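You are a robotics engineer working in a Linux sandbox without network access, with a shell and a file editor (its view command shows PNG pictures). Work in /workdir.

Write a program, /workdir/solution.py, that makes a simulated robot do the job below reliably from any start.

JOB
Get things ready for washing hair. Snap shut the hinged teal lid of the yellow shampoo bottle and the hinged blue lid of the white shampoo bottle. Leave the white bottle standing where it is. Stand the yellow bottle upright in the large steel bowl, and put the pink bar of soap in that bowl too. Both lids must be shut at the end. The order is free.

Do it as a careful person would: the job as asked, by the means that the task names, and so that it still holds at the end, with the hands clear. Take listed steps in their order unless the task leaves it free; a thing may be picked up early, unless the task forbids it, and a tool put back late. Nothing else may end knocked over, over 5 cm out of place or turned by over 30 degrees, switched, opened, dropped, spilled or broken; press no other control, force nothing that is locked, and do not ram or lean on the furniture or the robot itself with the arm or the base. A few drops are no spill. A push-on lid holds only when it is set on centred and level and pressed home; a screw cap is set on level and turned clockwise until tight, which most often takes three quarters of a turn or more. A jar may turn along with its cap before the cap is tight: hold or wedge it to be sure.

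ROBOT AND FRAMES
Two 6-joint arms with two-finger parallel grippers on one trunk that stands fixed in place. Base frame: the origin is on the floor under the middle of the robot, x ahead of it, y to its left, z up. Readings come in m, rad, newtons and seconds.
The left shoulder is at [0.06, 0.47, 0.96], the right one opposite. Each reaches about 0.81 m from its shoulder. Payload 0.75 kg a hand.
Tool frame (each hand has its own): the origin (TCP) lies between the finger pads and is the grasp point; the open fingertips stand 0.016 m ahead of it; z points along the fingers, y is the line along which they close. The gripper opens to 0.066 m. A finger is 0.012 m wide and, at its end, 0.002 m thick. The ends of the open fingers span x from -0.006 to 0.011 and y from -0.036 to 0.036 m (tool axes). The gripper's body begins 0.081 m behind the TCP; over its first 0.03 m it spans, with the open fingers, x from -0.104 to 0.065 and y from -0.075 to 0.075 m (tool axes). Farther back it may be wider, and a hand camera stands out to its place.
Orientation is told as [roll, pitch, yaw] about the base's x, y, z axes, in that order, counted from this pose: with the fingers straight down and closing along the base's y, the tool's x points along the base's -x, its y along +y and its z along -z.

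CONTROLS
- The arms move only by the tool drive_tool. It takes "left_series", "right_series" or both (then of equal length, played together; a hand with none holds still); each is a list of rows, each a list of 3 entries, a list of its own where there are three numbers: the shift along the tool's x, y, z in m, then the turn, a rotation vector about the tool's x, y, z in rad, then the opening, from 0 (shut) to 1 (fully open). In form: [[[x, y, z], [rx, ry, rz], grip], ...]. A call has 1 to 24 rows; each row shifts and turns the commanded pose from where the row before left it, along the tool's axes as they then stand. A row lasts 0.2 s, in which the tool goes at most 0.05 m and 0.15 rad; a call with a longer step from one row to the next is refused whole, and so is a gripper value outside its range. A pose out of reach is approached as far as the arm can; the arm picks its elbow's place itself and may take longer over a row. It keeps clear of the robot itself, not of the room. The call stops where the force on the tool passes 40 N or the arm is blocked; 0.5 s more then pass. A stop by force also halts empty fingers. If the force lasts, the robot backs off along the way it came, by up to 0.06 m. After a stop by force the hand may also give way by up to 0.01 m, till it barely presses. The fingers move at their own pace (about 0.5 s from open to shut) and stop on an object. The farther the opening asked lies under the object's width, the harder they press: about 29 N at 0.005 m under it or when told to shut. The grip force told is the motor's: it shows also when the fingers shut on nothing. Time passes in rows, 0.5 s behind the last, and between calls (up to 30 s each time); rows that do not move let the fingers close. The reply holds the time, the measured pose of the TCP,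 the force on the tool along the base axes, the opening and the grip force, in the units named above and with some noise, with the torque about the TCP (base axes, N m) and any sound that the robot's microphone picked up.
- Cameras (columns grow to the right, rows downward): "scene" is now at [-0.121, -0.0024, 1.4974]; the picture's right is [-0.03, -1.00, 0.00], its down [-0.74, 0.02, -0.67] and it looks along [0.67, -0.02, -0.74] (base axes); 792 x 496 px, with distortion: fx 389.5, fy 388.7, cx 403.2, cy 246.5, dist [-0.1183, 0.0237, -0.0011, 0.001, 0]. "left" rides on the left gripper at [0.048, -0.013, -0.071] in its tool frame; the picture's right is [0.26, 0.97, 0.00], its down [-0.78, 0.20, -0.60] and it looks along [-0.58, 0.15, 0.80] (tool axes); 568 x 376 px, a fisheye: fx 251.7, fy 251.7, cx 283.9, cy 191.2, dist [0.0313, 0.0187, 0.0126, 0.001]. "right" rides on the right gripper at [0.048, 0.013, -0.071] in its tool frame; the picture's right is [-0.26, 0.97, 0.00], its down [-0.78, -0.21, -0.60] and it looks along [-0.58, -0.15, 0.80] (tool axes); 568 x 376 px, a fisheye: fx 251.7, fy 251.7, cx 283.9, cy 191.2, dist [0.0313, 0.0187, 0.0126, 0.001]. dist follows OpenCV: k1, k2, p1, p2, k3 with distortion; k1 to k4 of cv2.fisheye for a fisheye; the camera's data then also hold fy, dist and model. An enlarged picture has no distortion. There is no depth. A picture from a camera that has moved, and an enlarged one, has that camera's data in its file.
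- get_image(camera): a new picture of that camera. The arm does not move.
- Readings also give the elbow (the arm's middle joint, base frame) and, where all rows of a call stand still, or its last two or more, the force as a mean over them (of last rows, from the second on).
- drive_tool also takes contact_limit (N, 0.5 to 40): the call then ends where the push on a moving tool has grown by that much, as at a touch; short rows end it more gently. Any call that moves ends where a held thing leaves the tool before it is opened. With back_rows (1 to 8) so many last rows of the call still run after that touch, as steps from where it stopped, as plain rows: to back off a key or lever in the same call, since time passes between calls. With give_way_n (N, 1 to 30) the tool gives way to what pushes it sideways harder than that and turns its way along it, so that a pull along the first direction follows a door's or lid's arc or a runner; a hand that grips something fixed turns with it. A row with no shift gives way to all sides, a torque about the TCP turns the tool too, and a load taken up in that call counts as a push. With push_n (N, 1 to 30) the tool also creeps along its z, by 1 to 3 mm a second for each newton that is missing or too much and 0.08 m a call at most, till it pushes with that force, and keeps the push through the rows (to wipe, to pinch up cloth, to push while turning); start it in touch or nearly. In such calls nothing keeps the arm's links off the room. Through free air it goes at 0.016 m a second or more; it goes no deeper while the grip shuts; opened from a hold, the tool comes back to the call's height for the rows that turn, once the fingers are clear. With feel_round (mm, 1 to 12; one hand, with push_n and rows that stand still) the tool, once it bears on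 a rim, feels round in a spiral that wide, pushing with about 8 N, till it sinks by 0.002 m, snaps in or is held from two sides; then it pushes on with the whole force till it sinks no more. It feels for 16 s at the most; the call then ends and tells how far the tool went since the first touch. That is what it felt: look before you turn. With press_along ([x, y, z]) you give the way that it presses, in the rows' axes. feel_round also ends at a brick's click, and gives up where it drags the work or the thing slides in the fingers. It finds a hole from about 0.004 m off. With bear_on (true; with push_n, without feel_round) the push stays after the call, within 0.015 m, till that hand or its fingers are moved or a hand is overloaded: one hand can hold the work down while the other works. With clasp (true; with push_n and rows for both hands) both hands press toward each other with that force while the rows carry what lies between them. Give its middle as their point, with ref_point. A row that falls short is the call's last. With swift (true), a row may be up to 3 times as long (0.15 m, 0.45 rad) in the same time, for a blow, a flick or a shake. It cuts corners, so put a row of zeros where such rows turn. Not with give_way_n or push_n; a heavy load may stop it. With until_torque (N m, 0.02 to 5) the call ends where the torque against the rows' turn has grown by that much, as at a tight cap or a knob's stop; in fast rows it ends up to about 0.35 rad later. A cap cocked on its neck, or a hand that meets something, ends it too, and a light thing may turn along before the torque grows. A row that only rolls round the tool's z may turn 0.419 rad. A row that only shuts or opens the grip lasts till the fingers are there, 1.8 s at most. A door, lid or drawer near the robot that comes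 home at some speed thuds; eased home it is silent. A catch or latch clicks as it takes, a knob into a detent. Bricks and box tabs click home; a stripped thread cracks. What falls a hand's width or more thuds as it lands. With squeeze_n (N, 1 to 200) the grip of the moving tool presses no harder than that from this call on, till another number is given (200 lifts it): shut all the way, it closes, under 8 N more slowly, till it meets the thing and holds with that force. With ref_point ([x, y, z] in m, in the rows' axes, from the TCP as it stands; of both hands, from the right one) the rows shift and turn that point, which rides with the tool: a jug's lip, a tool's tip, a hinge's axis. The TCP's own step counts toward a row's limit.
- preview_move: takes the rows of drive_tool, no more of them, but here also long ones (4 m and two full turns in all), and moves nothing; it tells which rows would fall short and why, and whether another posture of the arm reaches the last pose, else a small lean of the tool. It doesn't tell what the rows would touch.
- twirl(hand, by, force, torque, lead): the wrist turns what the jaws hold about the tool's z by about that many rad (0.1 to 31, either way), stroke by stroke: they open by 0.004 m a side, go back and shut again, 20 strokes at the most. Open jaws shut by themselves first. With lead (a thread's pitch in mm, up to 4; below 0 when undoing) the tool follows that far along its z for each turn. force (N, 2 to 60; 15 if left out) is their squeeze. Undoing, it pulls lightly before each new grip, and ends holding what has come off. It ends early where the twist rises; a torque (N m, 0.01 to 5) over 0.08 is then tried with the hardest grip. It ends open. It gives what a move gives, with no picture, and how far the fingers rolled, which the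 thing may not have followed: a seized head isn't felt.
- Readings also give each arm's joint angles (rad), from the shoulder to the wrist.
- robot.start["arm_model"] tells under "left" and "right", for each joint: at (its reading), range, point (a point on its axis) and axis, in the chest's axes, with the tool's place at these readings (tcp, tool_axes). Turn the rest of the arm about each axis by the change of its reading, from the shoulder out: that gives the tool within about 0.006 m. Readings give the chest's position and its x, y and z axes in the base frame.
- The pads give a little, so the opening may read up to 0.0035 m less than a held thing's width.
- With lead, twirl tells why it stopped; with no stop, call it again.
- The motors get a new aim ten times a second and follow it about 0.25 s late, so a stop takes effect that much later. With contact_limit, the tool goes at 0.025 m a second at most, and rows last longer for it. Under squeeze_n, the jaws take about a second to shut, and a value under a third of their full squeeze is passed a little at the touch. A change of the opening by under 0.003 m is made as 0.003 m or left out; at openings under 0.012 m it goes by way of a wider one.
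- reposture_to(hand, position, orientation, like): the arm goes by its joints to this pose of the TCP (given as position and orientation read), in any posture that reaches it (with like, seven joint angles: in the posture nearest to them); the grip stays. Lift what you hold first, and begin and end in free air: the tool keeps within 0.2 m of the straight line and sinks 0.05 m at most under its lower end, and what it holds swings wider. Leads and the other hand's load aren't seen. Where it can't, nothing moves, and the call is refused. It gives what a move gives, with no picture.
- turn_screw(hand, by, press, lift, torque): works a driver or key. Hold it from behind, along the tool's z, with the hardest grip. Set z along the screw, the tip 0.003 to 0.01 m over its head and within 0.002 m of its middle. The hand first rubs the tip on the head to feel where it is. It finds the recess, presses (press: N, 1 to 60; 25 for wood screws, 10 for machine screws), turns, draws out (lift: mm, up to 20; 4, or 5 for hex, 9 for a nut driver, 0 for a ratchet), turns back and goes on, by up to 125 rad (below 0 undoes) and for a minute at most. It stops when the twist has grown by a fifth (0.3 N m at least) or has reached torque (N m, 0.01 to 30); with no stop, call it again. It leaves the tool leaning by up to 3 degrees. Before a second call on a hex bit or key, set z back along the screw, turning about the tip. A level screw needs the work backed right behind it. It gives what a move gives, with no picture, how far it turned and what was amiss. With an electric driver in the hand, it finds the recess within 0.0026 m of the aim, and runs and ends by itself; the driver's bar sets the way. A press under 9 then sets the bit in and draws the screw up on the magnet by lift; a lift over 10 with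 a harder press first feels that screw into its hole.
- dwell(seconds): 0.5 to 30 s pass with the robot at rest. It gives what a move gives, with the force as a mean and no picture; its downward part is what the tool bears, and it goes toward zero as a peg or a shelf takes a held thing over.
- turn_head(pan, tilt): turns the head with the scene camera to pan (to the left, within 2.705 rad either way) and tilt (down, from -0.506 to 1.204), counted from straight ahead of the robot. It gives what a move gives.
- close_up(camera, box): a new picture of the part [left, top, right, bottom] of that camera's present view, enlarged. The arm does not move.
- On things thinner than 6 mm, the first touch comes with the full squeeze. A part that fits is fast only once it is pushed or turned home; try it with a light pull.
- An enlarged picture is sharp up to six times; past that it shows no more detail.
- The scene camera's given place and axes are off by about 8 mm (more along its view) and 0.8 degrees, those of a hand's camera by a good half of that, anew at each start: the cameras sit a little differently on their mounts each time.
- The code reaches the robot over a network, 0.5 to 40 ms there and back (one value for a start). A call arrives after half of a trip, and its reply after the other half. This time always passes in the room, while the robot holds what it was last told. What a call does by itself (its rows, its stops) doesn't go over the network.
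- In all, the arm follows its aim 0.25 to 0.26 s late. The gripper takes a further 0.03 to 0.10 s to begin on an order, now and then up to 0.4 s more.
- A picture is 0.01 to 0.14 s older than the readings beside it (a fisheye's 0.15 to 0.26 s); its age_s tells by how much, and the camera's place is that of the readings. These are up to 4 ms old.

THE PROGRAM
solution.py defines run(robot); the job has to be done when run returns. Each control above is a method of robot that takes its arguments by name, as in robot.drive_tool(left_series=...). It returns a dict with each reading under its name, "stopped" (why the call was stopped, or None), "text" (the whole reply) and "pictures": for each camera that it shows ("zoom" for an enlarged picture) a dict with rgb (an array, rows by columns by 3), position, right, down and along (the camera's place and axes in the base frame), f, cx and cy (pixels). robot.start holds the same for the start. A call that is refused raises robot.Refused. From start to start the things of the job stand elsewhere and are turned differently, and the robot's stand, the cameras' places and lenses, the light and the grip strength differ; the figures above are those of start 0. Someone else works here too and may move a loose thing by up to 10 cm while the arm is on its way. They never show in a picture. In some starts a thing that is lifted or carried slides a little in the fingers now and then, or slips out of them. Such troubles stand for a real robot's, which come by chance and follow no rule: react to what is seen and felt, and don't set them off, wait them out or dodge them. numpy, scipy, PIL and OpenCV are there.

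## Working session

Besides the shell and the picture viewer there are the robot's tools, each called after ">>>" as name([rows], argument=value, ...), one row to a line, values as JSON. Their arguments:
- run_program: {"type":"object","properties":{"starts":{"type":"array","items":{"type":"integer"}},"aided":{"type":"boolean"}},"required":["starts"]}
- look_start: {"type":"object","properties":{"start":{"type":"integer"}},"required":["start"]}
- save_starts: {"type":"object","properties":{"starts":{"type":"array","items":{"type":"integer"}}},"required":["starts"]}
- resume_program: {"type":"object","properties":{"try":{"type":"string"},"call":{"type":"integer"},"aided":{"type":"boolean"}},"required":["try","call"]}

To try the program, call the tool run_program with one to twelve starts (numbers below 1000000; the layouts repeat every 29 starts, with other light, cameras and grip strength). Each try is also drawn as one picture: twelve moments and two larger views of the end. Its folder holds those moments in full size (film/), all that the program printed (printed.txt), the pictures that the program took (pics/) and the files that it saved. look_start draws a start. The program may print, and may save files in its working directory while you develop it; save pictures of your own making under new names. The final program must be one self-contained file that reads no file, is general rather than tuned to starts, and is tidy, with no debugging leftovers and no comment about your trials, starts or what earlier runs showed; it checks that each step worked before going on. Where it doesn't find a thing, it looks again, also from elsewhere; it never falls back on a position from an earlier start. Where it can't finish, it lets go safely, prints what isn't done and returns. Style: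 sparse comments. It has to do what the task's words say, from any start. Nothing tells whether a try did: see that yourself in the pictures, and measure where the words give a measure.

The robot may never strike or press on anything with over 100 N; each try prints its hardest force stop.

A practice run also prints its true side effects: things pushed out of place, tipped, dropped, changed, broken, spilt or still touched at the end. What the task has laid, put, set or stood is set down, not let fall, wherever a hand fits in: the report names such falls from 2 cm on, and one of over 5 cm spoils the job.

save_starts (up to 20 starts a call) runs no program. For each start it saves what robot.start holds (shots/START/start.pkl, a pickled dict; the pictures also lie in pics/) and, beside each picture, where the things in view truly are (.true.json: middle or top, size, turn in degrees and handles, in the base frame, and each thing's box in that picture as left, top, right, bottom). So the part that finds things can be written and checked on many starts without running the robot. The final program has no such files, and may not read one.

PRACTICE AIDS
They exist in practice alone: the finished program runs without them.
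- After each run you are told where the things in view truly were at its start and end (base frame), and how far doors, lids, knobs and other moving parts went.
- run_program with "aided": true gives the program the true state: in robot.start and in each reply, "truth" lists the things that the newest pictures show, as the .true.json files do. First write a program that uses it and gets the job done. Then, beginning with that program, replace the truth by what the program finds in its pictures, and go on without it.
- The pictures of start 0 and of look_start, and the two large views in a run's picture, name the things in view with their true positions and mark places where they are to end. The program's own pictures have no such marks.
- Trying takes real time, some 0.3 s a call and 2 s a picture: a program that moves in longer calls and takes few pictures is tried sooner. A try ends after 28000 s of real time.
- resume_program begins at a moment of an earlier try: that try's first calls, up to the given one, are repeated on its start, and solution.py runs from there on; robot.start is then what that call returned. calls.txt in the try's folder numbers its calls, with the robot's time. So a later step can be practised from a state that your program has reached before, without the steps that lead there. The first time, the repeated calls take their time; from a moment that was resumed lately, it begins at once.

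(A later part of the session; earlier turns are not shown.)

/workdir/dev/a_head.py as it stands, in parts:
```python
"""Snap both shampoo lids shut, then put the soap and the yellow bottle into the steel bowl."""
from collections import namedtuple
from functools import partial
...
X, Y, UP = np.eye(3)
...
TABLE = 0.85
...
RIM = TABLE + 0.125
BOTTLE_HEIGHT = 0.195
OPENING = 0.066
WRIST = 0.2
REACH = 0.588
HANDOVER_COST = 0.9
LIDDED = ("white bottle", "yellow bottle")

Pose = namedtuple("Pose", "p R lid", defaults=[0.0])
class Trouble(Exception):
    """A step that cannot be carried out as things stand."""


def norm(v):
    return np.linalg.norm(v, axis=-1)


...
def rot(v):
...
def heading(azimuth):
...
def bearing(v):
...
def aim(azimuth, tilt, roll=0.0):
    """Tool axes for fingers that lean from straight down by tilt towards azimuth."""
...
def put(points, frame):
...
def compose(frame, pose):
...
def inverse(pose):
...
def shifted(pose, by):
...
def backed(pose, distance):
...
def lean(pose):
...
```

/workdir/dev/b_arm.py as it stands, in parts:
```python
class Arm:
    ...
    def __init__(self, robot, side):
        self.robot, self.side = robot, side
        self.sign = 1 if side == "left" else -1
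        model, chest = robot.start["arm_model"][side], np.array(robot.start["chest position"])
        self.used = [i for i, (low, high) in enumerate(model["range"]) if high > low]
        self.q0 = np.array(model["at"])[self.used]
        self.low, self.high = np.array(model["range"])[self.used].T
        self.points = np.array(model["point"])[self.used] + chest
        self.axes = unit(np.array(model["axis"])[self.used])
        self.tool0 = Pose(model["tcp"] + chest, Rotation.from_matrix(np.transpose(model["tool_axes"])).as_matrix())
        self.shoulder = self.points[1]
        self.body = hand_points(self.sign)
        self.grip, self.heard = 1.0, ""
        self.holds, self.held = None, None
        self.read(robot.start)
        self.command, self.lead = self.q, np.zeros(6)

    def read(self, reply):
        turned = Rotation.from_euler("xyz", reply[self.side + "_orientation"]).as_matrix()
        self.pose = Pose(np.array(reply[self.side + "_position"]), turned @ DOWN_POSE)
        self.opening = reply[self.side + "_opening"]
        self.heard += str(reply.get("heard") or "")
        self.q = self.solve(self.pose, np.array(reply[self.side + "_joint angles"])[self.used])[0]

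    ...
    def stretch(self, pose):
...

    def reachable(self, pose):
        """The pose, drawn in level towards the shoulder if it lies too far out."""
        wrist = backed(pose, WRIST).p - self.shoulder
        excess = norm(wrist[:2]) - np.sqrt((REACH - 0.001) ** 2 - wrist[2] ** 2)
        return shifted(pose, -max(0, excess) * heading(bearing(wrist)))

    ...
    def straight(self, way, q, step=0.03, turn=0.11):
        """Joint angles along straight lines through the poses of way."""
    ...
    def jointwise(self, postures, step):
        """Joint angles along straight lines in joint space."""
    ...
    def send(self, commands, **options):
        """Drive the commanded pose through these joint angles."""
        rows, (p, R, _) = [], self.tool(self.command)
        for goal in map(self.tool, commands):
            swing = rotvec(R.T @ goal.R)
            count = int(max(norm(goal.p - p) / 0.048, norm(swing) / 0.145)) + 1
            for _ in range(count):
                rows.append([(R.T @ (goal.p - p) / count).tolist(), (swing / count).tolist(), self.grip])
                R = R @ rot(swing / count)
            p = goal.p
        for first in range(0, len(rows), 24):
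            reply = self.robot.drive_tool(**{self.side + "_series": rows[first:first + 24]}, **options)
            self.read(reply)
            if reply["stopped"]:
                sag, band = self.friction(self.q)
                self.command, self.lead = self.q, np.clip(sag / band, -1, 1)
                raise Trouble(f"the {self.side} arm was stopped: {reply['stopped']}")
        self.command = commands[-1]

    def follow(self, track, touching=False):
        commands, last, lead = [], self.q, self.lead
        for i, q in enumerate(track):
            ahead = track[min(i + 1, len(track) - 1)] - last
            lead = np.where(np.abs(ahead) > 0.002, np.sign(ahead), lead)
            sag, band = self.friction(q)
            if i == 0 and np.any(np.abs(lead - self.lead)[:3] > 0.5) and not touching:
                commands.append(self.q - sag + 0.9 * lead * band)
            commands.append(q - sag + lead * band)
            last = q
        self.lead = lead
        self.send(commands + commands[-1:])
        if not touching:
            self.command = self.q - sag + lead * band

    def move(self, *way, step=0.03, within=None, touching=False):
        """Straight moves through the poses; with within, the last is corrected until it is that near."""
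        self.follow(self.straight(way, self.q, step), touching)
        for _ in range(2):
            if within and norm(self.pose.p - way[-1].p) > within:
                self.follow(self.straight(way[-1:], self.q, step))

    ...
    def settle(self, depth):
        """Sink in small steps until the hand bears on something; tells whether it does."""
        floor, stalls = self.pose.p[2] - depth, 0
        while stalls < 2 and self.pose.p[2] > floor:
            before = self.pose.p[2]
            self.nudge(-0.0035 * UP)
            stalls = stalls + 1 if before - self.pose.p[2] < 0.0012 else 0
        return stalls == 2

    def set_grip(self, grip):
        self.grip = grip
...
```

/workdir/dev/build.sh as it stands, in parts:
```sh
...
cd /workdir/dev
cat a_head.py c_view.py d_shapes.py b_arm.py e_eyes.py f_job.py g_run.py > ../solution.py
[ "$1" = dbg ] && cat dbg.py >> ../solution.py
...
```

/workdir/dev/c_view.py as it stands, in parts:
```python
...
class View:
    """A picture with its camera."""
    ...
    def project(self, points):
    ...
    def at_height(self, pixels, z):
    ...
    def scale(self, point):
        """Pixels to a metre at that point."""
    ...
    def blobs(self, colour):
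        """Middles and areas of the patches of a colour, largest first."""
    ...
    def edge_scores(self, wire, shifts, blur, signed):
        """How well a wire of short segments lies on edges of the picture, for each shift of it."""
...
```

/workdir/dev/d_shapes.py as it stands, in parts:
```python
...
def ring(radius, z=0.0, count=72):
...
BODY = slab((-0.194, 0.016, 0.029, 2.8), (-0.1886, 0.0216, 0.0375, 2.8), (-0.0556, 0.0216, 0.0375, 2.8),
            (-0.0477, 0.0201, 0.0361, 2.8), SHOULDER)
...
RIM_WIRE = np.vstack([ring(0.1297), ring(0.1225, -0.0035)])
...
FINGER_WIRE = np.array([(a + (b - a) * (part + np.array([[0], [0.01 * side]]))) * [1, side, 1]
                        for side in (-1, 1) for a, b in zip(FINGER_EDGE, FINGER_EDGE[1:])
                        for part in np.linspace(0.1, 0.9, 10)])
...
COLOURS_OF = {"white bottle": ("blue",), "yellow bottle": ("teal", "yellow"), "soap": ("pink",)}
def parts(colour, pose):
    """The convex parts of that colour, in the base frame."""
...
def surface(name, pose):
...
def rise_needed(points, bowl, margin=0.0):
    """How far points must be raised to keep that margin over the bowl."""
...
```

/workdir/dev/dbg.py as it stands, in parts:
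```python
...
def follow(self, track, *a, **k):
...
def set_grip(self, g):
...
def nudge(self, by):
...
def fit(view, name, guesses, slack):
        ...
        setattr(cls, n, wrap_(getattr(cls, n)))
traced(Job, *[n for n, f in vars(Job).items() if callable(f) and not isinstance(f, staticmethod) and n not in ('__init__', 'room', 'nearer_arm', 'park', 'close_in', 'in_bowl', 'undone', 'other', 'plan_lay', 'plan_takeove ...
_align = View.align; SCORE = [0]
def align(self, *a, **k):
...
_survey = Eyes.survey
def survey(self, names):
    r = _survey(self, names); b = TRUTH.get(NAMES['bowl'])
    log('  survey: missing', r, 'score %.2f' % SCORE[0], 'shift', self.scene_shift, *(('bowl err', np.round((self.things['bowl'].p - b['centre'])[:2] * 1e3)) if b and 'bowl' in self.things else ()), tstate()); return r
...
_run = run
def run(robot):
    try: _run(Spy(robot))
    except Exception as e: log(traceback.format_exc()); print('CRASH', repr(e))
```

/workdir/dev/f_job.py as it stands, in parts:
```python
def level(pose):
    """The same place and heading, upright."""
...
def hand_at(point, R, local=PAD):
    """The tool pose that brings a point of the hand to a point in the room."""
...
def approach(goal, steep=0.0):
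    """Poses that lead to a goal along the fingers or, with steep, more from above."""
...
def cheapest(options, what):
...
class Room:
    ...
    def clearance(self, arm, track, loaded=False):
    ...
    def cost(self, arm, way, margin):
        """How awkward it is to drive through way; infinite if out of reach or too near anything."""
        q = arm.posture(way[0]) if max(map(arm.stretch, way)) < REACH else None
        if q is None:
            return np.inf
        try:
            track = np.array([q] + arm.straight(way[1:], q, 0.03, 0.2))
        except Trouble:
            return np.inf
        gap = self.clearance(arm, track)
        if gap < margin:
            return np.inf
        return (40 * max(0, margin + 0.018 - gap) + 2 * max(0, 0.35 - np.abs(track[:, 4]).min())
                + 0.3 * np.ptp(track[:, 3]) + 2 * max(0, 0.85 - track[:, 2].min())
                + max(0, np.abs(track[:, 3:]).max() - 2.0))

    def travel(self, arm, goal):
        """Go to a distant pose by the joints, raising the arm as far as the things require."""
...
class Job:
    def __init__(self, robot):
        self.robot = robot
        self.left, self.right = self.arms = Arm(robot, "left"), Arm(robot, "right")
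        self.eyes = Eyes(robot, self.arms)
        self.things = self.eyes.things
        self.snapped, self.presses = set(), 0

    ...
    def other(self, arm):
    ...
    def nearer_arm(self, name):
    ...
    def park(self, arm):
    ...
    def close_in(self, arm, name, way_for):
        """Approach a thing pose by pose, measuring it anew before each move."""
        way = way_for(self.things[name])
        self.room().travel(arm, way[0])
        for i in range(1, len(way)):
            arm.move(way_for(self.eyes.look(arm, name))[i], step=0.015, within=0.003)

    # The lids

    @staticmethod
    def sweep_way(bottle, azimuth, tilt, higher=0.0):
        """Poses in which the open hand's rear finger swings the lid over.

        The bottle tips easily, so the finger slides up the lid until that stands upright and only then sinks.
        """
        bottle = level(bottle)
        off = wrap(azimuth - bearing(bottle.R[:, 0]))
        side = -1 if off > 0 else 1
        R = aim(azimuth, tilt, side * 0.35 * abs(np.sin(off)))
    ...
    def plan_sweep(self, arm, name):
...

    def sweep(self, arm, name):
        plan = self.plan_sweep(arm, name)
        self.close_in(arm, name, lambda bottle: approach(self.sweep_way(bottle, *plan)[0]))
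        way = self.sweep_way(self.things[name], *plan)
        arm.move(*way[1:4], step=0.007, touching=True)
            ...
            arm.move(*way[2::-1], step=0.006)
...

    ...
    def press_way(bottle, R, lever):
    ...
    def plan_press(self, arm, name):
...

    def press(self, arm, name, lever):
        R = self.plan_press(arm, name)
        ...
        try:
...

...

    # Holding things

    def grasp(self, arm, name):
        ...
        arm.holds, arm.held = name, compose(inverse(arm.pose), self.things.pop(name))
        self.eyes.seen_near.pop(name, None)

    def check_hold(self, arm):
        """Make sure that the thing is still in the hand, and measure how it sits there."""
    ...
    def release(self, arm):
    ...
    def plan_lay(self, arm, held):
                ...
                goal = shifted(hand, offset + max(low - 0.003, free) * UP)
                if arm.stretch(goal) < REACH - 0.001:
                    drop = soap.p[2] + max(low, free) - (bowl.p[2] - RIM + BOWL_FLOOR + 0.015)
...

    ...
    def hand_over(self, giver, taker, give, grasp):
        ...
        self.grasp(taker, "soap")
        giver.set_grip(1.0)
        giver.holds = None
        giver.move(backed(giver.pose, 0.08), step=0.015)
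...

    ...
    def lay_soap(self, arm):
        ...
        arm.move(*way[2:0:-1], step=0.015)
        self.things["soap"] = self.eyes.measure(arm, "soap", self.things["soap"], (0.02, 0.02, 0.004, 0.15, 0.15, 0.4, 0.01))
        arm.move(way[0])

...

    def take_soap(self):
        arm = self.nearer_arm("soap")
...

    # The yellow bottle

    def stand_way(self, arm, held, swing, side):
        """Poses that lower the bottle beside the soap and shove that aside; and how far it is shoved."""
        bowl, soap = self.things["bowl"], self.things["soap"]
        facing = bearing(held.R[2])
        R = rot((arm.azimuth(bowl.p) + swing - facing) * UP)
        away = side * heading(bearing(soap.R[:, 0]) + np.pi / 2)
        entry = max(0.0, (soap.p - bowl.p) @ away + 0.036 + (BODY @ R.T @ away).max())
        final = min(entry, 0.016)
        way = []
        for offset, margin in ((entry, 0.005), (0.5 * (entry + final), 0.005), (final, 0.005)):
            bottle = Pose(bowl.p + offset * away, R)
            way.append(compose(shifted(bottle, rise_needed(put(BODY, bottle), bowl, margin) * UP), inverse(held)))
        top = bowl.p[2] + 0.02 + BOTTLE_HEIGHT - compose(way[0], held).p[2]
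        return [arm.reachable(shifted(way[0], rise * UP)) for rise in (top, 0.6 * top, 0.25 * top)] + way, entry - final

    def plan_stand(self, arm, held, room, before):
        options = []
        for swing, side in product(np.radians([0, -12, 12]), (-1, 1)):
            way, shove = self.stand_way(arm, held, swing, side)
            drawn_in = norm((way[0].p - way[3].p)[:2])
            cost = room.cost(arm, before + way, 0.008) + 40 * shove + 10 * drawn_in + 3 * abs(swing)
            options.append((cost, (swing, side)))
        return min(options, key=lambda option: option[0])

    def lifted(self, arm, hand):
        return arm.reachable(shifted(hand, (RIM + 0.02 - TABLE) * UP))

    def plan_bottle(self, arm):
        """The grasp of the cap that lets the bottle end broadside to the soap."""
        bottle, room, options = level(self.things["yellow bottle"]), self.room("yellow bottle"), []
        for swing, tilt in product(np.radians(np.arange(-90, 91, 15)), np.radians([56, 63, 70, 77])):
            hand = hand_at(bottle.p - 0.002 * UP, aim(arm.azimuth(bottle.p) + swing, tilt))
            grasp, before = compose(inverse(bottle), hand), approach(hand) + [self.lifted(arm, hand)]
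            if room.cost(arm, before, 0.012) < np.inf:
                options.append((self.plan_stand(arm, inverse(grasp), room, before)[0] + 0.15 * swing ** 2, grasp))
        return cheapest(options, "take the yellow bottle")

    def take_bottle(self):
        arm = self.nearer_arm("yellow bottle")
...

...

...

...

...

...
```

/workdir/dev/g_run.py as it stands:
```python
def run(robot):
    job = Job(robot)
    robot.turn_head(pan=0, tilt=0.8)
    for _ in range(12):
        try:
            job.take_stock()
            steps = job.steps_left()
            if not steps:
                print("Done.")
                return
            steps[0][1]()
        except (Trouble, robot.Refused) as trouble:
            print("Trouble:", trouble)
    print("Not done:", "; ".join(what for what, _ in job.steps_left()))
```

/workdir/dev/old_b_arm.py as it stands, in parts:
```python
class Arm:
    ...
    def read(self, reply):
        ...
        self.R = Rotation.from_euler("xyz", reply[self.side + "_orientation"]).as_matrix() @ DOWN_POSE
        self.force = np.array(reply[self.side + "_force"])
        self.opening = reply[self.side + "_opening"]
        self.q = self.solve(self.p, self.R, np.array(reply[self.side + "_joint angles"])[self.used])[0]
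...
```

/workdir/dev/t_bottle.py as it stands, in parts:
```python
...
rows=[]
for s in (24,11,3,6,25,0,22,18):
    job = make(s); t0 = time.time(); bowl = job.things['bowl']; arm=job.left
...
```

```bash
cd /workdir/dev; cp f_job.py /tmp/f_job_v1.py; python - <<'EOF'
def sub(s, a, b, n=1):
    assert s.count(a) >= 1, a
    return s.replace(a, b)
s = open('a_head.py').read()
s = sub(s, '''    """A step that cannot be carried out as things stand."""
''', '''    """A step that cannot be carried out as things stand."""


class ForceStop(Trouble):
    """A move that the force limit cut short."""
''')
s = sub(s, 'from collections import namedtuple', 'from collections import Counter, namedtuple')
s = sub(s, 'REACH = 0.588\n', 'REACH = 0.588\nLOADED_REACH = 0.576\n')
s = sub(s, 'LIDDED = ("white bottle", "yellow bottle")', 'LIDDED = ("white bottle", "yellow bottle")\nTRIES = 5')
open('a_head.py', 'w').write(s)

s = open('b_arm.py').read()
s = sub(s, "self.holds, self.held = None, None", "self.holds, self.held, self.taken_at = None, None, None")
s = sub(s, '''        self.heard += str''', '''        self.force = np.array(reply[self.side + "_force"])
        self.heard += str''')
s = sub(s, "def reachable(self, pose):", "def reachable(self, pose, reach=REACH):")
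s = sub(s, "np.sqrt((REACH - 0.001) ** 2 - wrist[2] ** 2)", "np.sqrt(max(0, (reach - 0.001) ** 2 - wrist[2] ** 2))")
s = sub(s, '''                raise Trouble(f"the {self.side} arm was stopped: {reply['stopped']}")''',
 '''                kind = ForceStop if "force" in reply["stopped"] else Trouble
                raise kind(f"the {self.side} arm was stopped: {reply['stopped']}")''')
s = sub(s, "    def follow(self, track, touching=False):\n", "    def lead_along(self, track, touching):\n")
s = sub(s, "    def move(self, *way,", '''    def follow(self, track, touching=False):
        """Drive along a track. Friction alone can trip the force stop; so go on slowly while that gets ahead."""
        stops = []
        while True:
            try:
                return self.lead_along(track, touching)
            except ForceStop:
                if self.q[2] > 1.3 or any(norm(self.pose.p - stop) < 0.008 for stop in stops):
                    raise
                stops.append(self.pose.p)
                passed = np.argmin(norm(np.array(track) - self.q))
                track = self.jointwise(track[min(passed + 1, len(track) - 1):], 0.008)

    def move(self, *way,''')
s = sub(s, '''            self.nudge(-0.0035 * UP)
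''', '''            try:
                self.nudge(-0.0035 * UP)
            except ForceStop:
                pass
''')
open('b_arm.py', 'w').write(s)
EOF
cat > e_eyes.py <<'EOF'
def lid_guesses(pose, slack):
    return [pose._replace(lid=lid) for lid in (0.1, 0.9, 1.8)] if slack[6] > 0.1 else [pose]


class Eyes:
    """Finds the things, and keeps their last known poses."""

    def __init__(self, robot, arms):
        self.robot = robot
        self.arms = {arm.side: arm for arm in arms}
        self.things = {}
        self.scene_shift, self.trust = np.zeros(3), 1.0
        self.touched = {}
        self.mounts = {side: (np.zeros(3), 0.5) for side in self.arms}
        for side, picture in robot.start["pictures"].items():
            if side in self.arms:
                self.check_mount(self.arms[side], picture)

    def check_mount(self, arm, picture):
        """Learn from the open fingertips where the hand's camera really sits."""
        if arm.opening > OPENING - 0.001:
            shift, score = View(picture).align(put(FINGER_WIRE, arm.pose), 0.014, signed=True)
            if score > self.mounts[arm.side][1]:
                self.mounts[arm.side] = (-arm.pose.R.T @ shift, score)

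    def view(self, camera, box=None):
        reply = self.robot.get_image(camera=camera) if box is None else self.robot.close_up(camera=camera, box=box)
        picture = reply["pictures"][camera if box is None else "zoom"]
        if camera == "scene":
            return View(picture, self.scene_shift, self.things.get("bowl"))
        arm = self.arms[camera]
        if box is None and self.mounts[camera][1] < 0.8:
            self.check_mount(arm, picture)
        return View(picture, arm.pose.R @ self.mounts[camera][0])

    def zoom(self, camera, view, points, margin):
        pixels, margin = view.project(points), margin * view.scale(points.mean(0))
        box = np.r_[np.maximum(pixels.min(0) - margin, 0), np.minimum(pixels.max(0) + margin, view.size - 1)]
        if np.any(box[2:] - box[:2] < 12):
            return view
        return self.view(camera, box.astype(int).tolist())

    def in_bowl(self, name):
        known = name in self.things and "bowl" in self.things
        return known and norm((self.things[name].p - self.things["bowl"].p)[:2]) < 0.075

    def rim_places(self, view):
        """Places where the bowl's rim may be, the likeliest first."""
        if "bowl" in self.things:
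            yield self.things["bowl"].p
        sheets = [np.array(list(product(np.arange(0.2, 0.85, 0.006), np.arange(-0.5, 0.5, 0.006), [RIM + dz])))
                  for dz in (-0.012, 0, 0.012)]
        places = np.vstack(sheets)
        scores = np.concatenate([view.edge_scores(ring(0.126), sheet, 1.5, False) for sheet in sheets])
        for _ in range(3):
            best = places[scores.argmax()]
            yield best
            scores[norm(places - best) < 0.04] = -1

    def find_bowl(self, camera, view):
        """Locate the rim; as its height is known, that also corrects the scene camera."""
        for middle in self.rim_places(view):
            shift, score = view.align(RIM_WIRE + middle, 0.012)
            if score < 0.4:
                continue
            close = self.zoom(camera, view, RIM_WIRE[:, 0] + middle + shift, 0.015)
            finer, score = close.align(RIM_WIRE + middle + shift, 0.008)
            middle = middle + shift + finer
            correction = (RIM - middle[2]) * UP
            if score > 0.42 and norm(correction) < 0.04:
                if camera == "scene":
                    self.scene_shift = self.scene_shift + correction
                    view.position += correction
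                return Pose(middle + correction, np.eye(3))
        return None

    def find(self, name, camera, view):
        """Search a view for a thing that stands or lies on the table or in the bowl."""
        soap, known = name == "soap", self.things.get(name)
        height = TABLE + (0.017 if soap else BOTTLE_HEIGHT + 0.001)
        tip = {"soap": 0.1, "white bottle": 0.015, "yellow bottle": 0.08}[name]
        slack = np.array([0.03, 0.03, 0.004, tip, tip, 1, 0.01 if soap else 0.5])
        if camera != "scene":
            slack[2:5] = 0.02, 0.1, 0.1
        glimpsed = False
        for pixel, area in view.blobs(COLOURS_OF[name][0])[:4]:
            p = view.at_height(pixel, height + 0.005)[0] - 0.005 * UP
            near = known and norm(known.p - p) < 0.06
            partly_hidden = soap and near and self.in_bowl(name)
            glimpsed = glimpsed or partly_hidden
            if area < (0.016 * view.scale(p)) ** 2 or not (0.15 < p[0] < 0.85 and abs(p[1]) < 0.7):
                continue
            guesses = [Pose(p, rot(yaw * UP), lid) for yaw in np.arange(4 if soap else 8) * np.pi / 4
                       for lid in ([0] if soap else [0.1, 1.8])]
            outline = np.vstack([part for colour in COLOURS_OF[name] for part in parts(colour, guesses[0])])
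            close = self.zoom(camera, view, outline, 0.045)
            if near:
                pose, quality = fit(close, name, lid_guesses(known, slack), slack)
                if quality > 0.85:
                    return pose
                guesses.append(known)
            pose, quality = fit(close, name, guesses, slack)
            if quality > (0.85 if partly_hidden else 0.55):
                return pose
        return known if glimpsed else None

    def survey(self, names, camera="scene"):
        """Look for things with a camera; returns those that were not found."""
        view, found = self.view(camera), []
        for name in names:
            pose = self.find_bowl(camera, view) if name == "bowl" else self.find(name, camera, view)
            if pose and name == "bowl" and self.in_bowl("soap"):
                self.things["soap"] = shifted(self.things["soap"], pose.p - self.things["bowl"].p)
            if pose:
                self.things[name] = pose
                found.append(name)
        if camera == "scene":
            self.reconcile(found)
        return [name for name in names if name not in found]

    def reconcile(self, found):
        """Correct the scene camera by the places where a hand has just touched things."""
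        for name in self.touched.keys() & found:
            error = (self.touched[name].p - self.things[name].p) * [1, 1, 0]
            if norm(error) < 0.05 * self.trust:
                self.scene_shift = self.scene_shift + self.trust * error
                self.things.update({other: shifted(self.things[other], self.trust * error) for other in found})
                self.trust = 0.5
        self.touched.clear()

    def measure(self, arm, name, expected, slack=None):
        """The pose of a thing near a hand, by that hand's camera."""
        slack = slack or (0.015, 0.015, 0.015, 0.08, 0.08, 0.15, 0.4 if name in LIDDED else 0.01)
        pose, quality = fit(self.view(arm.side), name, lid_guesses(expected, slack), np.array(slack))
        if quality < 0.45:
            raise Trouble(f"the {arm.side} hand does not see the {name}")
        return pose

    def measure_load(self, arm):
        """Measure a load over the bowl with the scene camera, so that both share its errors."""
        view, expected = self.view("scene"), compose(arm.pose, arm.held)
        close = self.zoom("scene", view, surface(arm.holds, expected), 0.04)
        pose, quality = fit(close, arm.holds, [expected], np.array([0.02, 0.02, 0.005, 0.08, 0.08, 0.1, 0.01]))
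        if quality > 0.45:
            arm.held = compose(inverse(arm.pose), pose)

    def check_bowl(self):
        expected = self.things["bowl"]
        if self.survey(["bowl"]) or norm(self.things["bowl"].p - expected.p) > 0.02:
            raise Trouble("the bowl is not where it was")

    def look(self, arm, name, tolerance):
        """Renew the pose of a thing that a hand is approaching, until two looks agree."""
        first = self.things[name]
        for _ in range(3):
            last = self.things[name]
            pose = self.things[name] = self.measure(arm, name, last)
            if norm((pose.p - first.p)[:2]) > tolerance:
                break
            if norm((pose.p - last.p)[:2]) < 0.005:
                return pose
        raise Trouble(f"the {name} is not where it was")


EOF
python - <<'EOF'
def sub(s, a, b):
    assert s.count(a) >= 1, a
    return s.replace(a, b)
def between(s, a, b, new):
    i = s.index(a); j = s.index(b, i) if b else len(s)
    return s[:i] + new + s[j:]
s = open('/workdir/dev/f_job.py').read()
s = sub(s, '''        gap = self.clearance(arm, track)
        if gap < margin:
            return np.inf
        return (40 * max(0, margin + 0.018 - gap) + 2 * max(0, 0.35 - np.abs(track[:, 4]).min())
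''', '''        gap, bend = self.clearance(arm, track), np.abs(track[:, 4]).min()
        if gap < margin:
            return np.inf
        return (40 * max(0, margin + 0.018 - gap) + 2 * max(0, 0.35 - bend) + 25 * max(0, 0.2 - bend)
''')
s = sub(s, "self.snapped, self.presses = set(), 0", "self.snapped, self.missing, self.failures = set(), [], Counter()")
s = sub(s, "arm.move(way_for(self.eyes.look(arm, name))[i], step=0.015, within=0.003)",
 "arm.move(way_for(self.eyes.look(arm, name, 0.04 if i == 1 else 0.015))[i], step=0.015, within=0.003)")
s = between(s, "    def sweep(self, arm, name):", "    @staticmethod\n    def press_way", '''    def sweep(self, arm, name, attempt):
        plan = self.plan_sweep(arm, name) + ((0, 0.004, -0.004)[attempt % 3],)
        self.close_in(arm, name, lambda bottle: approach(self.sweep_way(bottle, *plan)[0]))
        way = self.sweep_way(self.things[name], *plan)
        arm.move(*way[1:4], step=0.007 * (1 + attempt), touching=True)
        if self.eyes.measure(arm, name, self.things[name]).lid > 1.4:
            arm.move(*way[2::-1], step=0.006)
            raise Trouble(f"the {name}'s lid does not follow the finger")
        arm.move(*way[4:], step=0.007)
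        arm.move(shifted(backed(arm.pose, 0.025), 0.03 * UP))
        self.things[name] = self.things[name]._replace(lid=0.3)

''')
s = between(s, "    def press(self, arm, name, lever):", "    # Holding things", '''    def press(self, arm, name, attempt):
        R, lever = self.plan_press(arm, name), (0.036, 0.038, 0.033)[attempt % 3]
        self.room().travel(arm, self.press_way(self.things[name], R, lever)[0])
        if self.eyes.look(arm, name, 0.04).lid > 0.65:
            raise Trouble(f"the {name}'s lid has not swung over")
        arm.grip = 0.0
        arm.move(self.press_way(self.things[name], R, lever)[1], step=0.01, within=0.002)
        above, _, touch = self.press_way(self.eyes.look(arm, name, 0.015), R, lever)
        arm.move(touch, step=0.005, touching=True)
        step = 0.004 * min(1 + attempt, 3)
        try:
            for _ in range(int(0.065 / step)):
                if "click" in arm.heard or arm.pose.p[2] < touch.p[2] - 0.018:
                    break
                arm.nudge(-step * UP + (0.4 * (touch.p - arm.pose.p) + 0.0001 * arm.force) * [1, 1, 0])
        except ForceStop:
            pass
        if "click" in arm.heard:
            self.snapped.add(name)
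            self.eyes.touched[name] = self.things[name] = self.things[name]._replace(lid=0.0)
        arm.move(above, step=0.012, touching=True)
        arm.set_grip(1.0)

    def shut(self, name, attempt):
        arm = self.nearer_arm(name)
        arm.heard = ""
        if self.things[name].lid > 0.6:
            self.sweep(arm, name, attempt)
        self.press(arm, name, attempt)
        if name not in self.snapped:
            raise Trouble(f"the {name}'s lid did not click")

''')
s = sub(s, '''        self.eyes.seen_near.pop(name, None)
''', '''        arm.taken_at = arm.pose
''')
s = sub(s, '''        giver.set_grip(1.0)
''', '''        taker.taken_at = Pose(np.array([0.38, 0.42 * taker.sign, TABLE + 0.025]), aim(0, 0.4))
        giver.set_grip(1.0)
''')
s = sub(s, "if arm.stretch(goal) < REACH - 0.001:", "if arm.stretch(goal) < REACH - 0.001 and free - low < 0.035:")
s = sub(s, '''        self.things["soap"] = self.eyes.measure(arm, "soap", self.things["soap"], (0.02, 0.02, 0.004, 0.15, 0.15, 0.4, 0.01))
''', '''        slack = (0.02, 0.02, 0.004, 0.15, 0.15, 0.4, 0.01)
        self.things["soap"] = self.eyes.measure(arm, "soap", self.things["soap"], slack)
''')
s = sub(s, "    def take_soap(self):", "    def take_soap(self, attempt):")
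s = between(s, "    # The yellow bottle", None, '''    # The yellow bottle

    def stand_way(self, arm, held, swing, side):
        """Poses that lower the bottle beside the soap and shove that aside; and how far it is shoved."""
        bowl = self.things["bowl"]
        R = rot((arm.azimuth(bowl.p) + swing - bearing(held.R[2])) * UP)
        away, entry = side * R[:, 0], 0.0
        if self.eyes.in_bowl("soap"):
            soap = self.things["soap"]
            away = side * heading(bearing(soap.R[:, 0]) + np.pi / 2)
            entry = max(0.0, (soap.p - bowl.p) @ away + 0.036 + (BODY @ R.T @ away).max())
        final, way = min(entry, 0.016), []
        for offset in np.linspace(entry, final, 3):
            bottle = Pose(bowl.p + offset * away, R)
            way.append(compose(shifted(bottle, rise_needed(put(BODY, bottle), bowl, 0.005) * UP), inverse(held)))
        top = bowl.p[2] + 0.02 + BOTTLE_HEIGHT - compose(way[0], held).p[2]
        above = [arm.reachable(shifted(way[0], part * top * UP), LOADED_REACH) for part in (1, 0.6, 0.25)]
        return above + way, entry - final

    def plan_stand(self, arm, held, room, before):
        options = []
        for swing, side in product(np.radians([0, -12, 12]), (-1, 1)):
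            way, shove = self.stand_way(arm, held, swing, side)
            strain = max(0, max(map(arm.stretch, way[3:])) - 0.535)
            drawn_in = norm((way[0].p - way[3].p)[:2])
            cost = room.cost(arm, before + way, 0.008) + 40 * shove + 10 * drawn_in + 15 * strain + 3 * abs(swing)
            options.append((cost, (swing, side)))
        return min(options, key=lambda option: option[0])

    def lifted(self, arm, hand):
        return arm.reachable(shifted(hand, (RIM + 0.02 - TABLE) * UP), LOADED_REACH)

    def plan_bottle(self, arm):
        """The grasp of the cap that lets the bottle end broadside to the soap."""
        bottle, room, options = level(self.things["yellow bottle"]), self.room("yellow bottle"), []
        for swing, tilt in product(np.radians(np.arange(-90, 91, 15)), np.radians([56, 63, 70, 77])):
            hand = hand_at(bottle.p - 0.002 * UP, aim(arm.azimuth(bottle.p) + swing, tilt))
            grasp, before = compose(inverse(bottle), hand), approach(hand) + [self.lifted(arm, hand)]
            if room.cost(arm, before, 0.012) < np.inf:
                options.append((self.plan_stand(arm, inverse(grasp), room, before)[0] + 0.15 * swing ** 2, grasp))
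        return cheapest(options, "take the yellow bottle")

    def take_bottle(self, attempt):
        arm = self.nearer_arm("yellow bottle")
        grasp = self.plan_bottle(arm)
        self.close_in(arm, "yellow bottle", lambda bottle: approach(compose(level(bottle), grasp)))
        self.grasp(arm, "yellow bottle")
        arm.move(shifted(arm.taken_at, 0.02 * UP), step=0.008)
        self.check_hold(arm)
        arm.move(self.lifted(arm, arm.taken_at), step=0.015)
        self.stand_bottle(arm)

    def stand_bottle(self, arm):
        room = self.room()
        plan = cheapest([self.plan_stand(arm, arm.held, room, [])], "stand the yellow bottle in the bowl")
        top = self.stand_way(arm, arm.held, *plan)[0][0]
        if abs(arm.q[3]) < 2 and room.cost(arm, [arm.reachable(arm.pose), top], 0.008) < 4:
            arm.move(top, step=0.02)
        else:
            room.travel(arm, top)
        self.check_hold(arm)
        self.eyes.check_bowl()
        self.eyes.measure_load(arm)
        way = self.stand_way(arm, arm.held, *plan)[0]
        arm.move(*way[:3], step=0.015)
        arm.move(way[3], step=0.008)
        try:
            arm.move(*way[4:], step=0.005, touching=True)
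        except ForceStop:
            pass
        if not arm.settle(0.025) or norm((arm.pose.p - way[-1].p)[:2]) > 0.015 or arm.pose.p[2] > way[-1].p[2] + 0.01:
            raise Trouble("the yellow bottle does not come down on the floor of the bowl")
        self.release(arm)
        arm.move(shifted(backed(arm.pose, 0.06), 0.01 * UP), step=0.01)

    # The whole job

    def withdraw(self, arm):
        """Bring a hand into free air after a step has ended or broken off."""
        if arm.holds and arm.opening < 0.025:
            arm.holds = None
        if arm.holds:
            rise = RIM + 0.02 - surface(arm.holds, compose(arm.pose, arm.held))[:, 2].min()
            if rise > 0.01:
                arm.move(*[arm.reachable(shifted(arm.pose, part * rise * UP), LOADED_REACH) for part in (0.3, 0.6, 1)],
                         step=0.012)
            return
        if arm.grip < 1:
            arm.set_grip(1.0)
        room = self.room()
        if room.clearance(arm, [arm.q]) < 0.02:
            goals = [arm.reachable(approach(arm.pose, steep)[0]) for steep in (0, 0.5, 1)]
            tracks = [arm.straight([goal], arm.q, 0.012) for goal in goals]
            arm.follow(max(tracks, key=lambda track: sum(room.clearance(arm, [q]) for q in track)))
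        self.park(arm)

    def search(self):
        """Look for what is missing with the head turned, then with the hands."""
        for pan in (0.35, -0.35):
            if self.missing:
                self.robot.turn_head(pan=pan, tilt=0.9)
                self.missing = self.eyes.survey(self.missing)
                self.robot.turn_head(pan=0, tilt=0.8)
        for arm in self.arms:
            for x, y, azimuth in ((0.3, 0.3, 0.0), (0.5, 0.33, -1.1)):
                if self.missing and not any(other.holds for other in self.arms):
                    self.room().travel(arm, Pose(np.array([x, y * arm.sign, 1.16]), aim(azimuth * arm.sign, 0)))
                    self.missing = self.eyes.survey(self.missing, arm.side)
            if not arm.holds:
                self.park(arm)

    def take_stock(self):
        for arm in self.arms:
            self.withdraw(arm)
        if any(arm.holds for arm in self.arms):
            self.missing = self.eyes.survey(["bowl"] + ["soap"] * self.eyes.in_bowl("soap"))[:1]
            self.missing = [name for name in self.missing if name == "bowl"]
        else:
            self.missing = self.eyes.survey(["bowl", *LIDDED, "soap"])
        self.search()
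        self.snapped -= {name for name in LIDDED if name in self.things and self.things[name].lid > 0.3}

    def steps_left(self):
        """What remains to be done: its wording, the things it needs in sight, and how."""
        steps = [(f"bring the {arm.holds} into the bowl", ["bowl"],
                  lambda attempt, arm=arm: (self.deliver_soap if arm.holds == "soap" else self.stand_bottle)(arm))
                 for arm in self.arms if arm.holds]
        if steps:
            return steps
        steps = [(f"snap the {name}'s lid shut", [name], partial(self.shut, name))
                 for name in LIDDED if name not in self.snapped]
        if "soap" in self.missing or not self.eyes.in_bowl("soap"):
            steps.append(("put the soap in the bowl", ["soap", "bowl"], self.take_soap))
        name = "yellow bottle"
        if name in self.missing or not self.eyes.in_bowl(name) or lean(self.things[name]) > 0.12:
            steps.append(("stand the yellow bottle in the bowl", [name, "bowl"], self.take_bottle))
        return steps

    def put_back(self, arm):
        """Set down on the table what cannot be brought into the bowl."""
        self.room().travel(arm, self.lifted(arm, arm.taken_at))
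        arm.move(shifted(arm.taken_at, 0.015 * UP), step=0.012)
        arm.settle(0.04)
        self.release(arm)
        arm.move(arm.reachable(backed(arm.pose, 0.06)), step=0.01)

    def work(self):
        """Take the next step; tells whether there was one that may still succeed."""
        self.take_stock()
        for what, needs, step in self.steps_left():
            if self.failures[what] < TRIES and not set(needs) & set(self.missing):
                self.failures[what] += 1
                step(self.failures[what] - 1)
                return True
        loaded = [arm for arm in self.arms if arm.holds]
        for arm in loaded:
            self.put_back(arm)
        return bool(loaded)


''')
open('/workdir/dev/f_job.py', 'w').write(s)
open('/workdir/dev/g_run.py', 'w').write('''def run(robot):
    job = Job(robot)
    robot.turn_head(pan=0, tilt=0.8)
    for _ in range(6 * TRIES):
        try:
            if not job.work():
                break
        except (Trouble, robot.Refused) as trouble:
            print("Trouble:", trouble)
    left = [what for what, _, _ in job.steps_left()]
    print("Not done: " + "; ".join(left) if left else "Done.")
''')
s = open('/workdir/dev/dbg.py').read()
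s = sub(s, "def survey(self, names):\n    r = _survey(self, names)", "def survey(self, names, *a):\n    r = _survey(self, names, *a)")
s = sub(s, "'withdraw', 'steps_left'", "'withdraw', 'steps_left', 'work', 'search'")
open('/workdir/dev/dbg.py', 'w').write(s)
EOF
./build.sh dbg
sed -i 's/for s in (24,11,3,6,25,0,22,18):/for s in map(int, sys.argv[1:]):/; s/st {max/q2 {tr[:,2].min():.2f} {tr[-12:,2].min():.2f} st {max/' t_bottle.py
(for k in 0 1 2 3; do python t_bottle.py $(seq $k 4 28) > /tmp/tb$k.txt & done; wait; cat /tmp/tb?.txt | sort -k3 | cut -c1-190); nproc
```

```text
 7 D 0.614 swing 45 tilt 56 q [-1.   1.1  1.6] | c 1.96 sw 0 shove 42 in 0 q [-0.1  0.4  0.1] min q5 0.40 max dq4 0.11 q2 0.91 0.91 st 0.568 11.1s
26 D 0.621 swing -30 tilt 56 q [ 1.   0.9 -1.4] | c 2.04 sw 0 shove 43 in 0 q [ 0.1  0.4 -0.1] min q5 0.41 max dq4 0.09 q2 0.85 0.85 st 0.574 8.6s
 8 D 0.623 swing 60 tilt 56 q [-1.   1.4  1.5] | c 2.15 sw 0 shove 46 in 1 q [-0.1  0.4  0.1] min q5 0.42 max dq4 0.11 q2 0.84 0.84 st 0.575 7.6s
19 D 0.630 swing -45 tilt 56 q [ 1.   1.1 -1.5] | c 2.06 sw 0 shove 42 in 7 q [ 0.1  0.4 -0.1] min q5 0.43 max dq4 0.14 q2 0.84 0.84 st 0.575 6.9s
23 D 0.633 swing -75 tilt 56 q [ 1.   1.7 -1.7] | c 2.10 sw 0 shove 42 in 11 q [ 0.1  0.4 -0.1] min q5 0.44 max dq4 0.18 q2 0.84 0.84 st 0.575 7.1s
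17 D 0.644 swing -45 tilt 63 q [ 1.2  1.1 -1.6] | c 2.20 sw 0 shove 42 in 0 q [ 0.1  0.3 -0.1] min q5 0.25 max dq4 0.21 q2 0.89 0.89 st 0.570 8.3s
 2 D 0.647 swing -45 tilt 63 q [ 1.2  1.1 -1.7] | c 2.21 sw 0 shove 42 in 0 q [ 0.1  0.3 -0.1] min q5 0.26 max dq4 0.14 q2 0.86 0.86 st 0.572 9.7s
16 D 0.657 swing -75 tilt 63 q [ 1.1  1.7 -1.7] | c 2.29 sw 0 shove 43 in 7 q [ 0.1  0.3 -0.1] min q5 0.28 max dq4 0.17 q2 0.83 0.83 st 0.575 7.6s
15 D 0.658 swing -15 tilt 63 q [ 1.1  0.4 -1.3] | c 2.27 sw 0 shove 43 in 8 q [ 0.1  0.3 -0.1] min q5 0.28 max dq4 0.18 q2 0.84 0.84 st 0.575 6.4s
12 D 0.658 swing -60 tilt 63 q [ 1.1  1.4 -1.8] | c 2.29 sw 0 shove 43 in 8 q [ 0.1  0.3 -0.1] min q5 0.28 max dq4 0.14 q2 0.84 0.84 st 0.575 12.5s
14 D 0.658 swing 45 tilt 63 q [-1.2  1.1  1.7] | c 2.31 sw 0 shove 43 in 8 q [-0.1  0.3  0.1] min q5 0.28 max dq4 0.13 q2 0.84 0.84 st 0.575 9.2s
20 D 0.662 swing -60 tilt 63 q [ 1.1  1.5 -1.9] | c 2.27 sw 0 shove 42 in 12 q [ 0.1  0.3 -0.1] min q5 0.29 max dq4 0.14 q2 0.84 0.84 st 0.575 7.5s
 0 D 0.662 swing 60 tilt 63 q [-1.1  1.4  1.8] | c 2.26 sw 0 shove 42 in 12 q [-0.1  0.3  0.1] min q5 0.29 max dq4 0.15 q2 0.84 0.84 st 0.575 11.7s
24 D 0.663 swing 15 tilt 63 q [-1.2  0.6  1.4] | c 2.32 sw 0 shove 42 in 12 q [-0.1  0.3  0.1] min q5 0.29 max dq4 0.23 q2 0.84 0.84 st 0.575 6.2s
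 6 D 0.671 swing -15 tilt 63 q [ 1.2  0.4 -1.4] | c 2.36 sw 0 shove 42 in 21 q [ 0.1  0.3 -0.1] min q5 0.31 max dq4 0.22 q2 0.84 0.84 st 0.575 9.7s
10 D 0.672 swing -45 tilt 63 q [ 1.2  1.1 -1.6] | c 2.35 sw 0 shove 42 in 22 q [ 0.1  0.3 -0.1] min q5 0.31 max dq4 0.15 q2 0.83 0.83 st 0.575 9.8s
11 D 0.675 swing -15 tilt 63 q [ 1.2  0.4 -1.4] | c 2.53 sw 0 shove 43 in 25 q [ 0.1  0.3 -0.1] min q5 0.32 max dq4 0.24 q2 0.83 0.83 st 0.575 12.1s
 3 D 0.676 swing -60 tilt 63 q [ 1.1  1.4 -1.6] | c 2.49 sw 0 shove 43 in 26 q [ 0.1  0.3 -0.1] min q5 0.33 max dq4 0.15 q2 0.84 0.84 st 0.575 9.1s
 9 D 0.680 swing -30 tilt 63 q [ 1.2  0.8 -1.5] | c 2.57 sw 0 shove 43 in 30 q [ 0.1  0.3 -0.1] min q5 0.34 max dq4 0.11 q2 0.84 0.84 st 0.575 8.1s
27 D 0.696 swing -30 tilt 63 q [ 1.2  0.8 -1.5] | c 2.85 sw 0 shove 42 in 46 q [ 0.1  0.4 -0.1] min q5 0.38 max dq4 0.09 q2 0.83 0.83 st 0.575 3.2s
25 D 0.706 swing 60 tilt 63 q [-1.1  1.4  1.5] | c 2.42 sw 0 shove 46 in 0 q [ 0.   0.4 -0. ] min q5 0.32 max dq4 0.15 q2 0.84 0.91 st 0.575 4.4s
 1 D 0.710 swing 15 tilt 63 q [-1.1  0.4  1.3] | c 2.32 sw 0 shove 42 in 0 q [-0.   0.4  0. ] min q5 0.32 max dq4 0.20 q2 0.85 0.85 st 0.573 4.4s
21 D 0.728 swing -30 tilt 63 q [ 1.1  0.8 -1.4] | c 2.71 sw 0 shove 43 in 16 q [ 0.   0.4 -0. ] min q5 0.36 max dq4 0.12 q2 0.83 0.83 st 0.575 3.5s
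13 D 0.728 swing 30 tilt 63 q [-1.2  0.8  1.5] | c 2.70 sw 0 shove 42 in 16 q [-0.   0.4  0. ] min q5 0.36 max dq4 0.10 q2 0.83 0.83 st 0.575 4.7s
18 D 0.729 swing -60 tilt 63 q [ 1.1  1.4 -1.5] | c 2.69 sw 0 shove 42 in 19 q [ 0.   0.4 -0. ] min q5 0.36 max dq4 0.20 q2 0.84 0.84 st 0.575 2.7s
28 D 0.732 swing 15 tilt 63 q [-1.1  0.4  1.3] | c 2.85 sw 0 shove 44 in 18 q [ 0.   0.5 -0. ] min q5 0.37 max dq4 0.19 q2 0.84 0.84 st 0.575 1.6s
 4 D 0.737 swing -60 tilt 63 q [ 1.1  1.4 -1.5] | c 3.10 sw 0 shove 48 in 19 q [ 0.   0.5 -0. ] min q5 0.41 max dq4 0.20 q2 0.81 0.83 st 0.577 3.4s
 5 D 0.737 swing 45 tilt 63 q [-1.2  1.1  1.6] | c 2.96 sw 0 shove 42 in 28 q [-0.   0.5  0. ] min q5 0.39 max dq4 0.13 q2 0.83 0.83 st 0.575 3.7s
22 D 0.758 swing 60 tilt 70 q [-1.2  1.4  1.8] | c 3.35 sw 0 shove 44 in 20 q [ 0.   0.3 -0. ] min q5 0.23 max dq4 0.21 q2 0.80 0.80 st 0.578 2.3s
2
```

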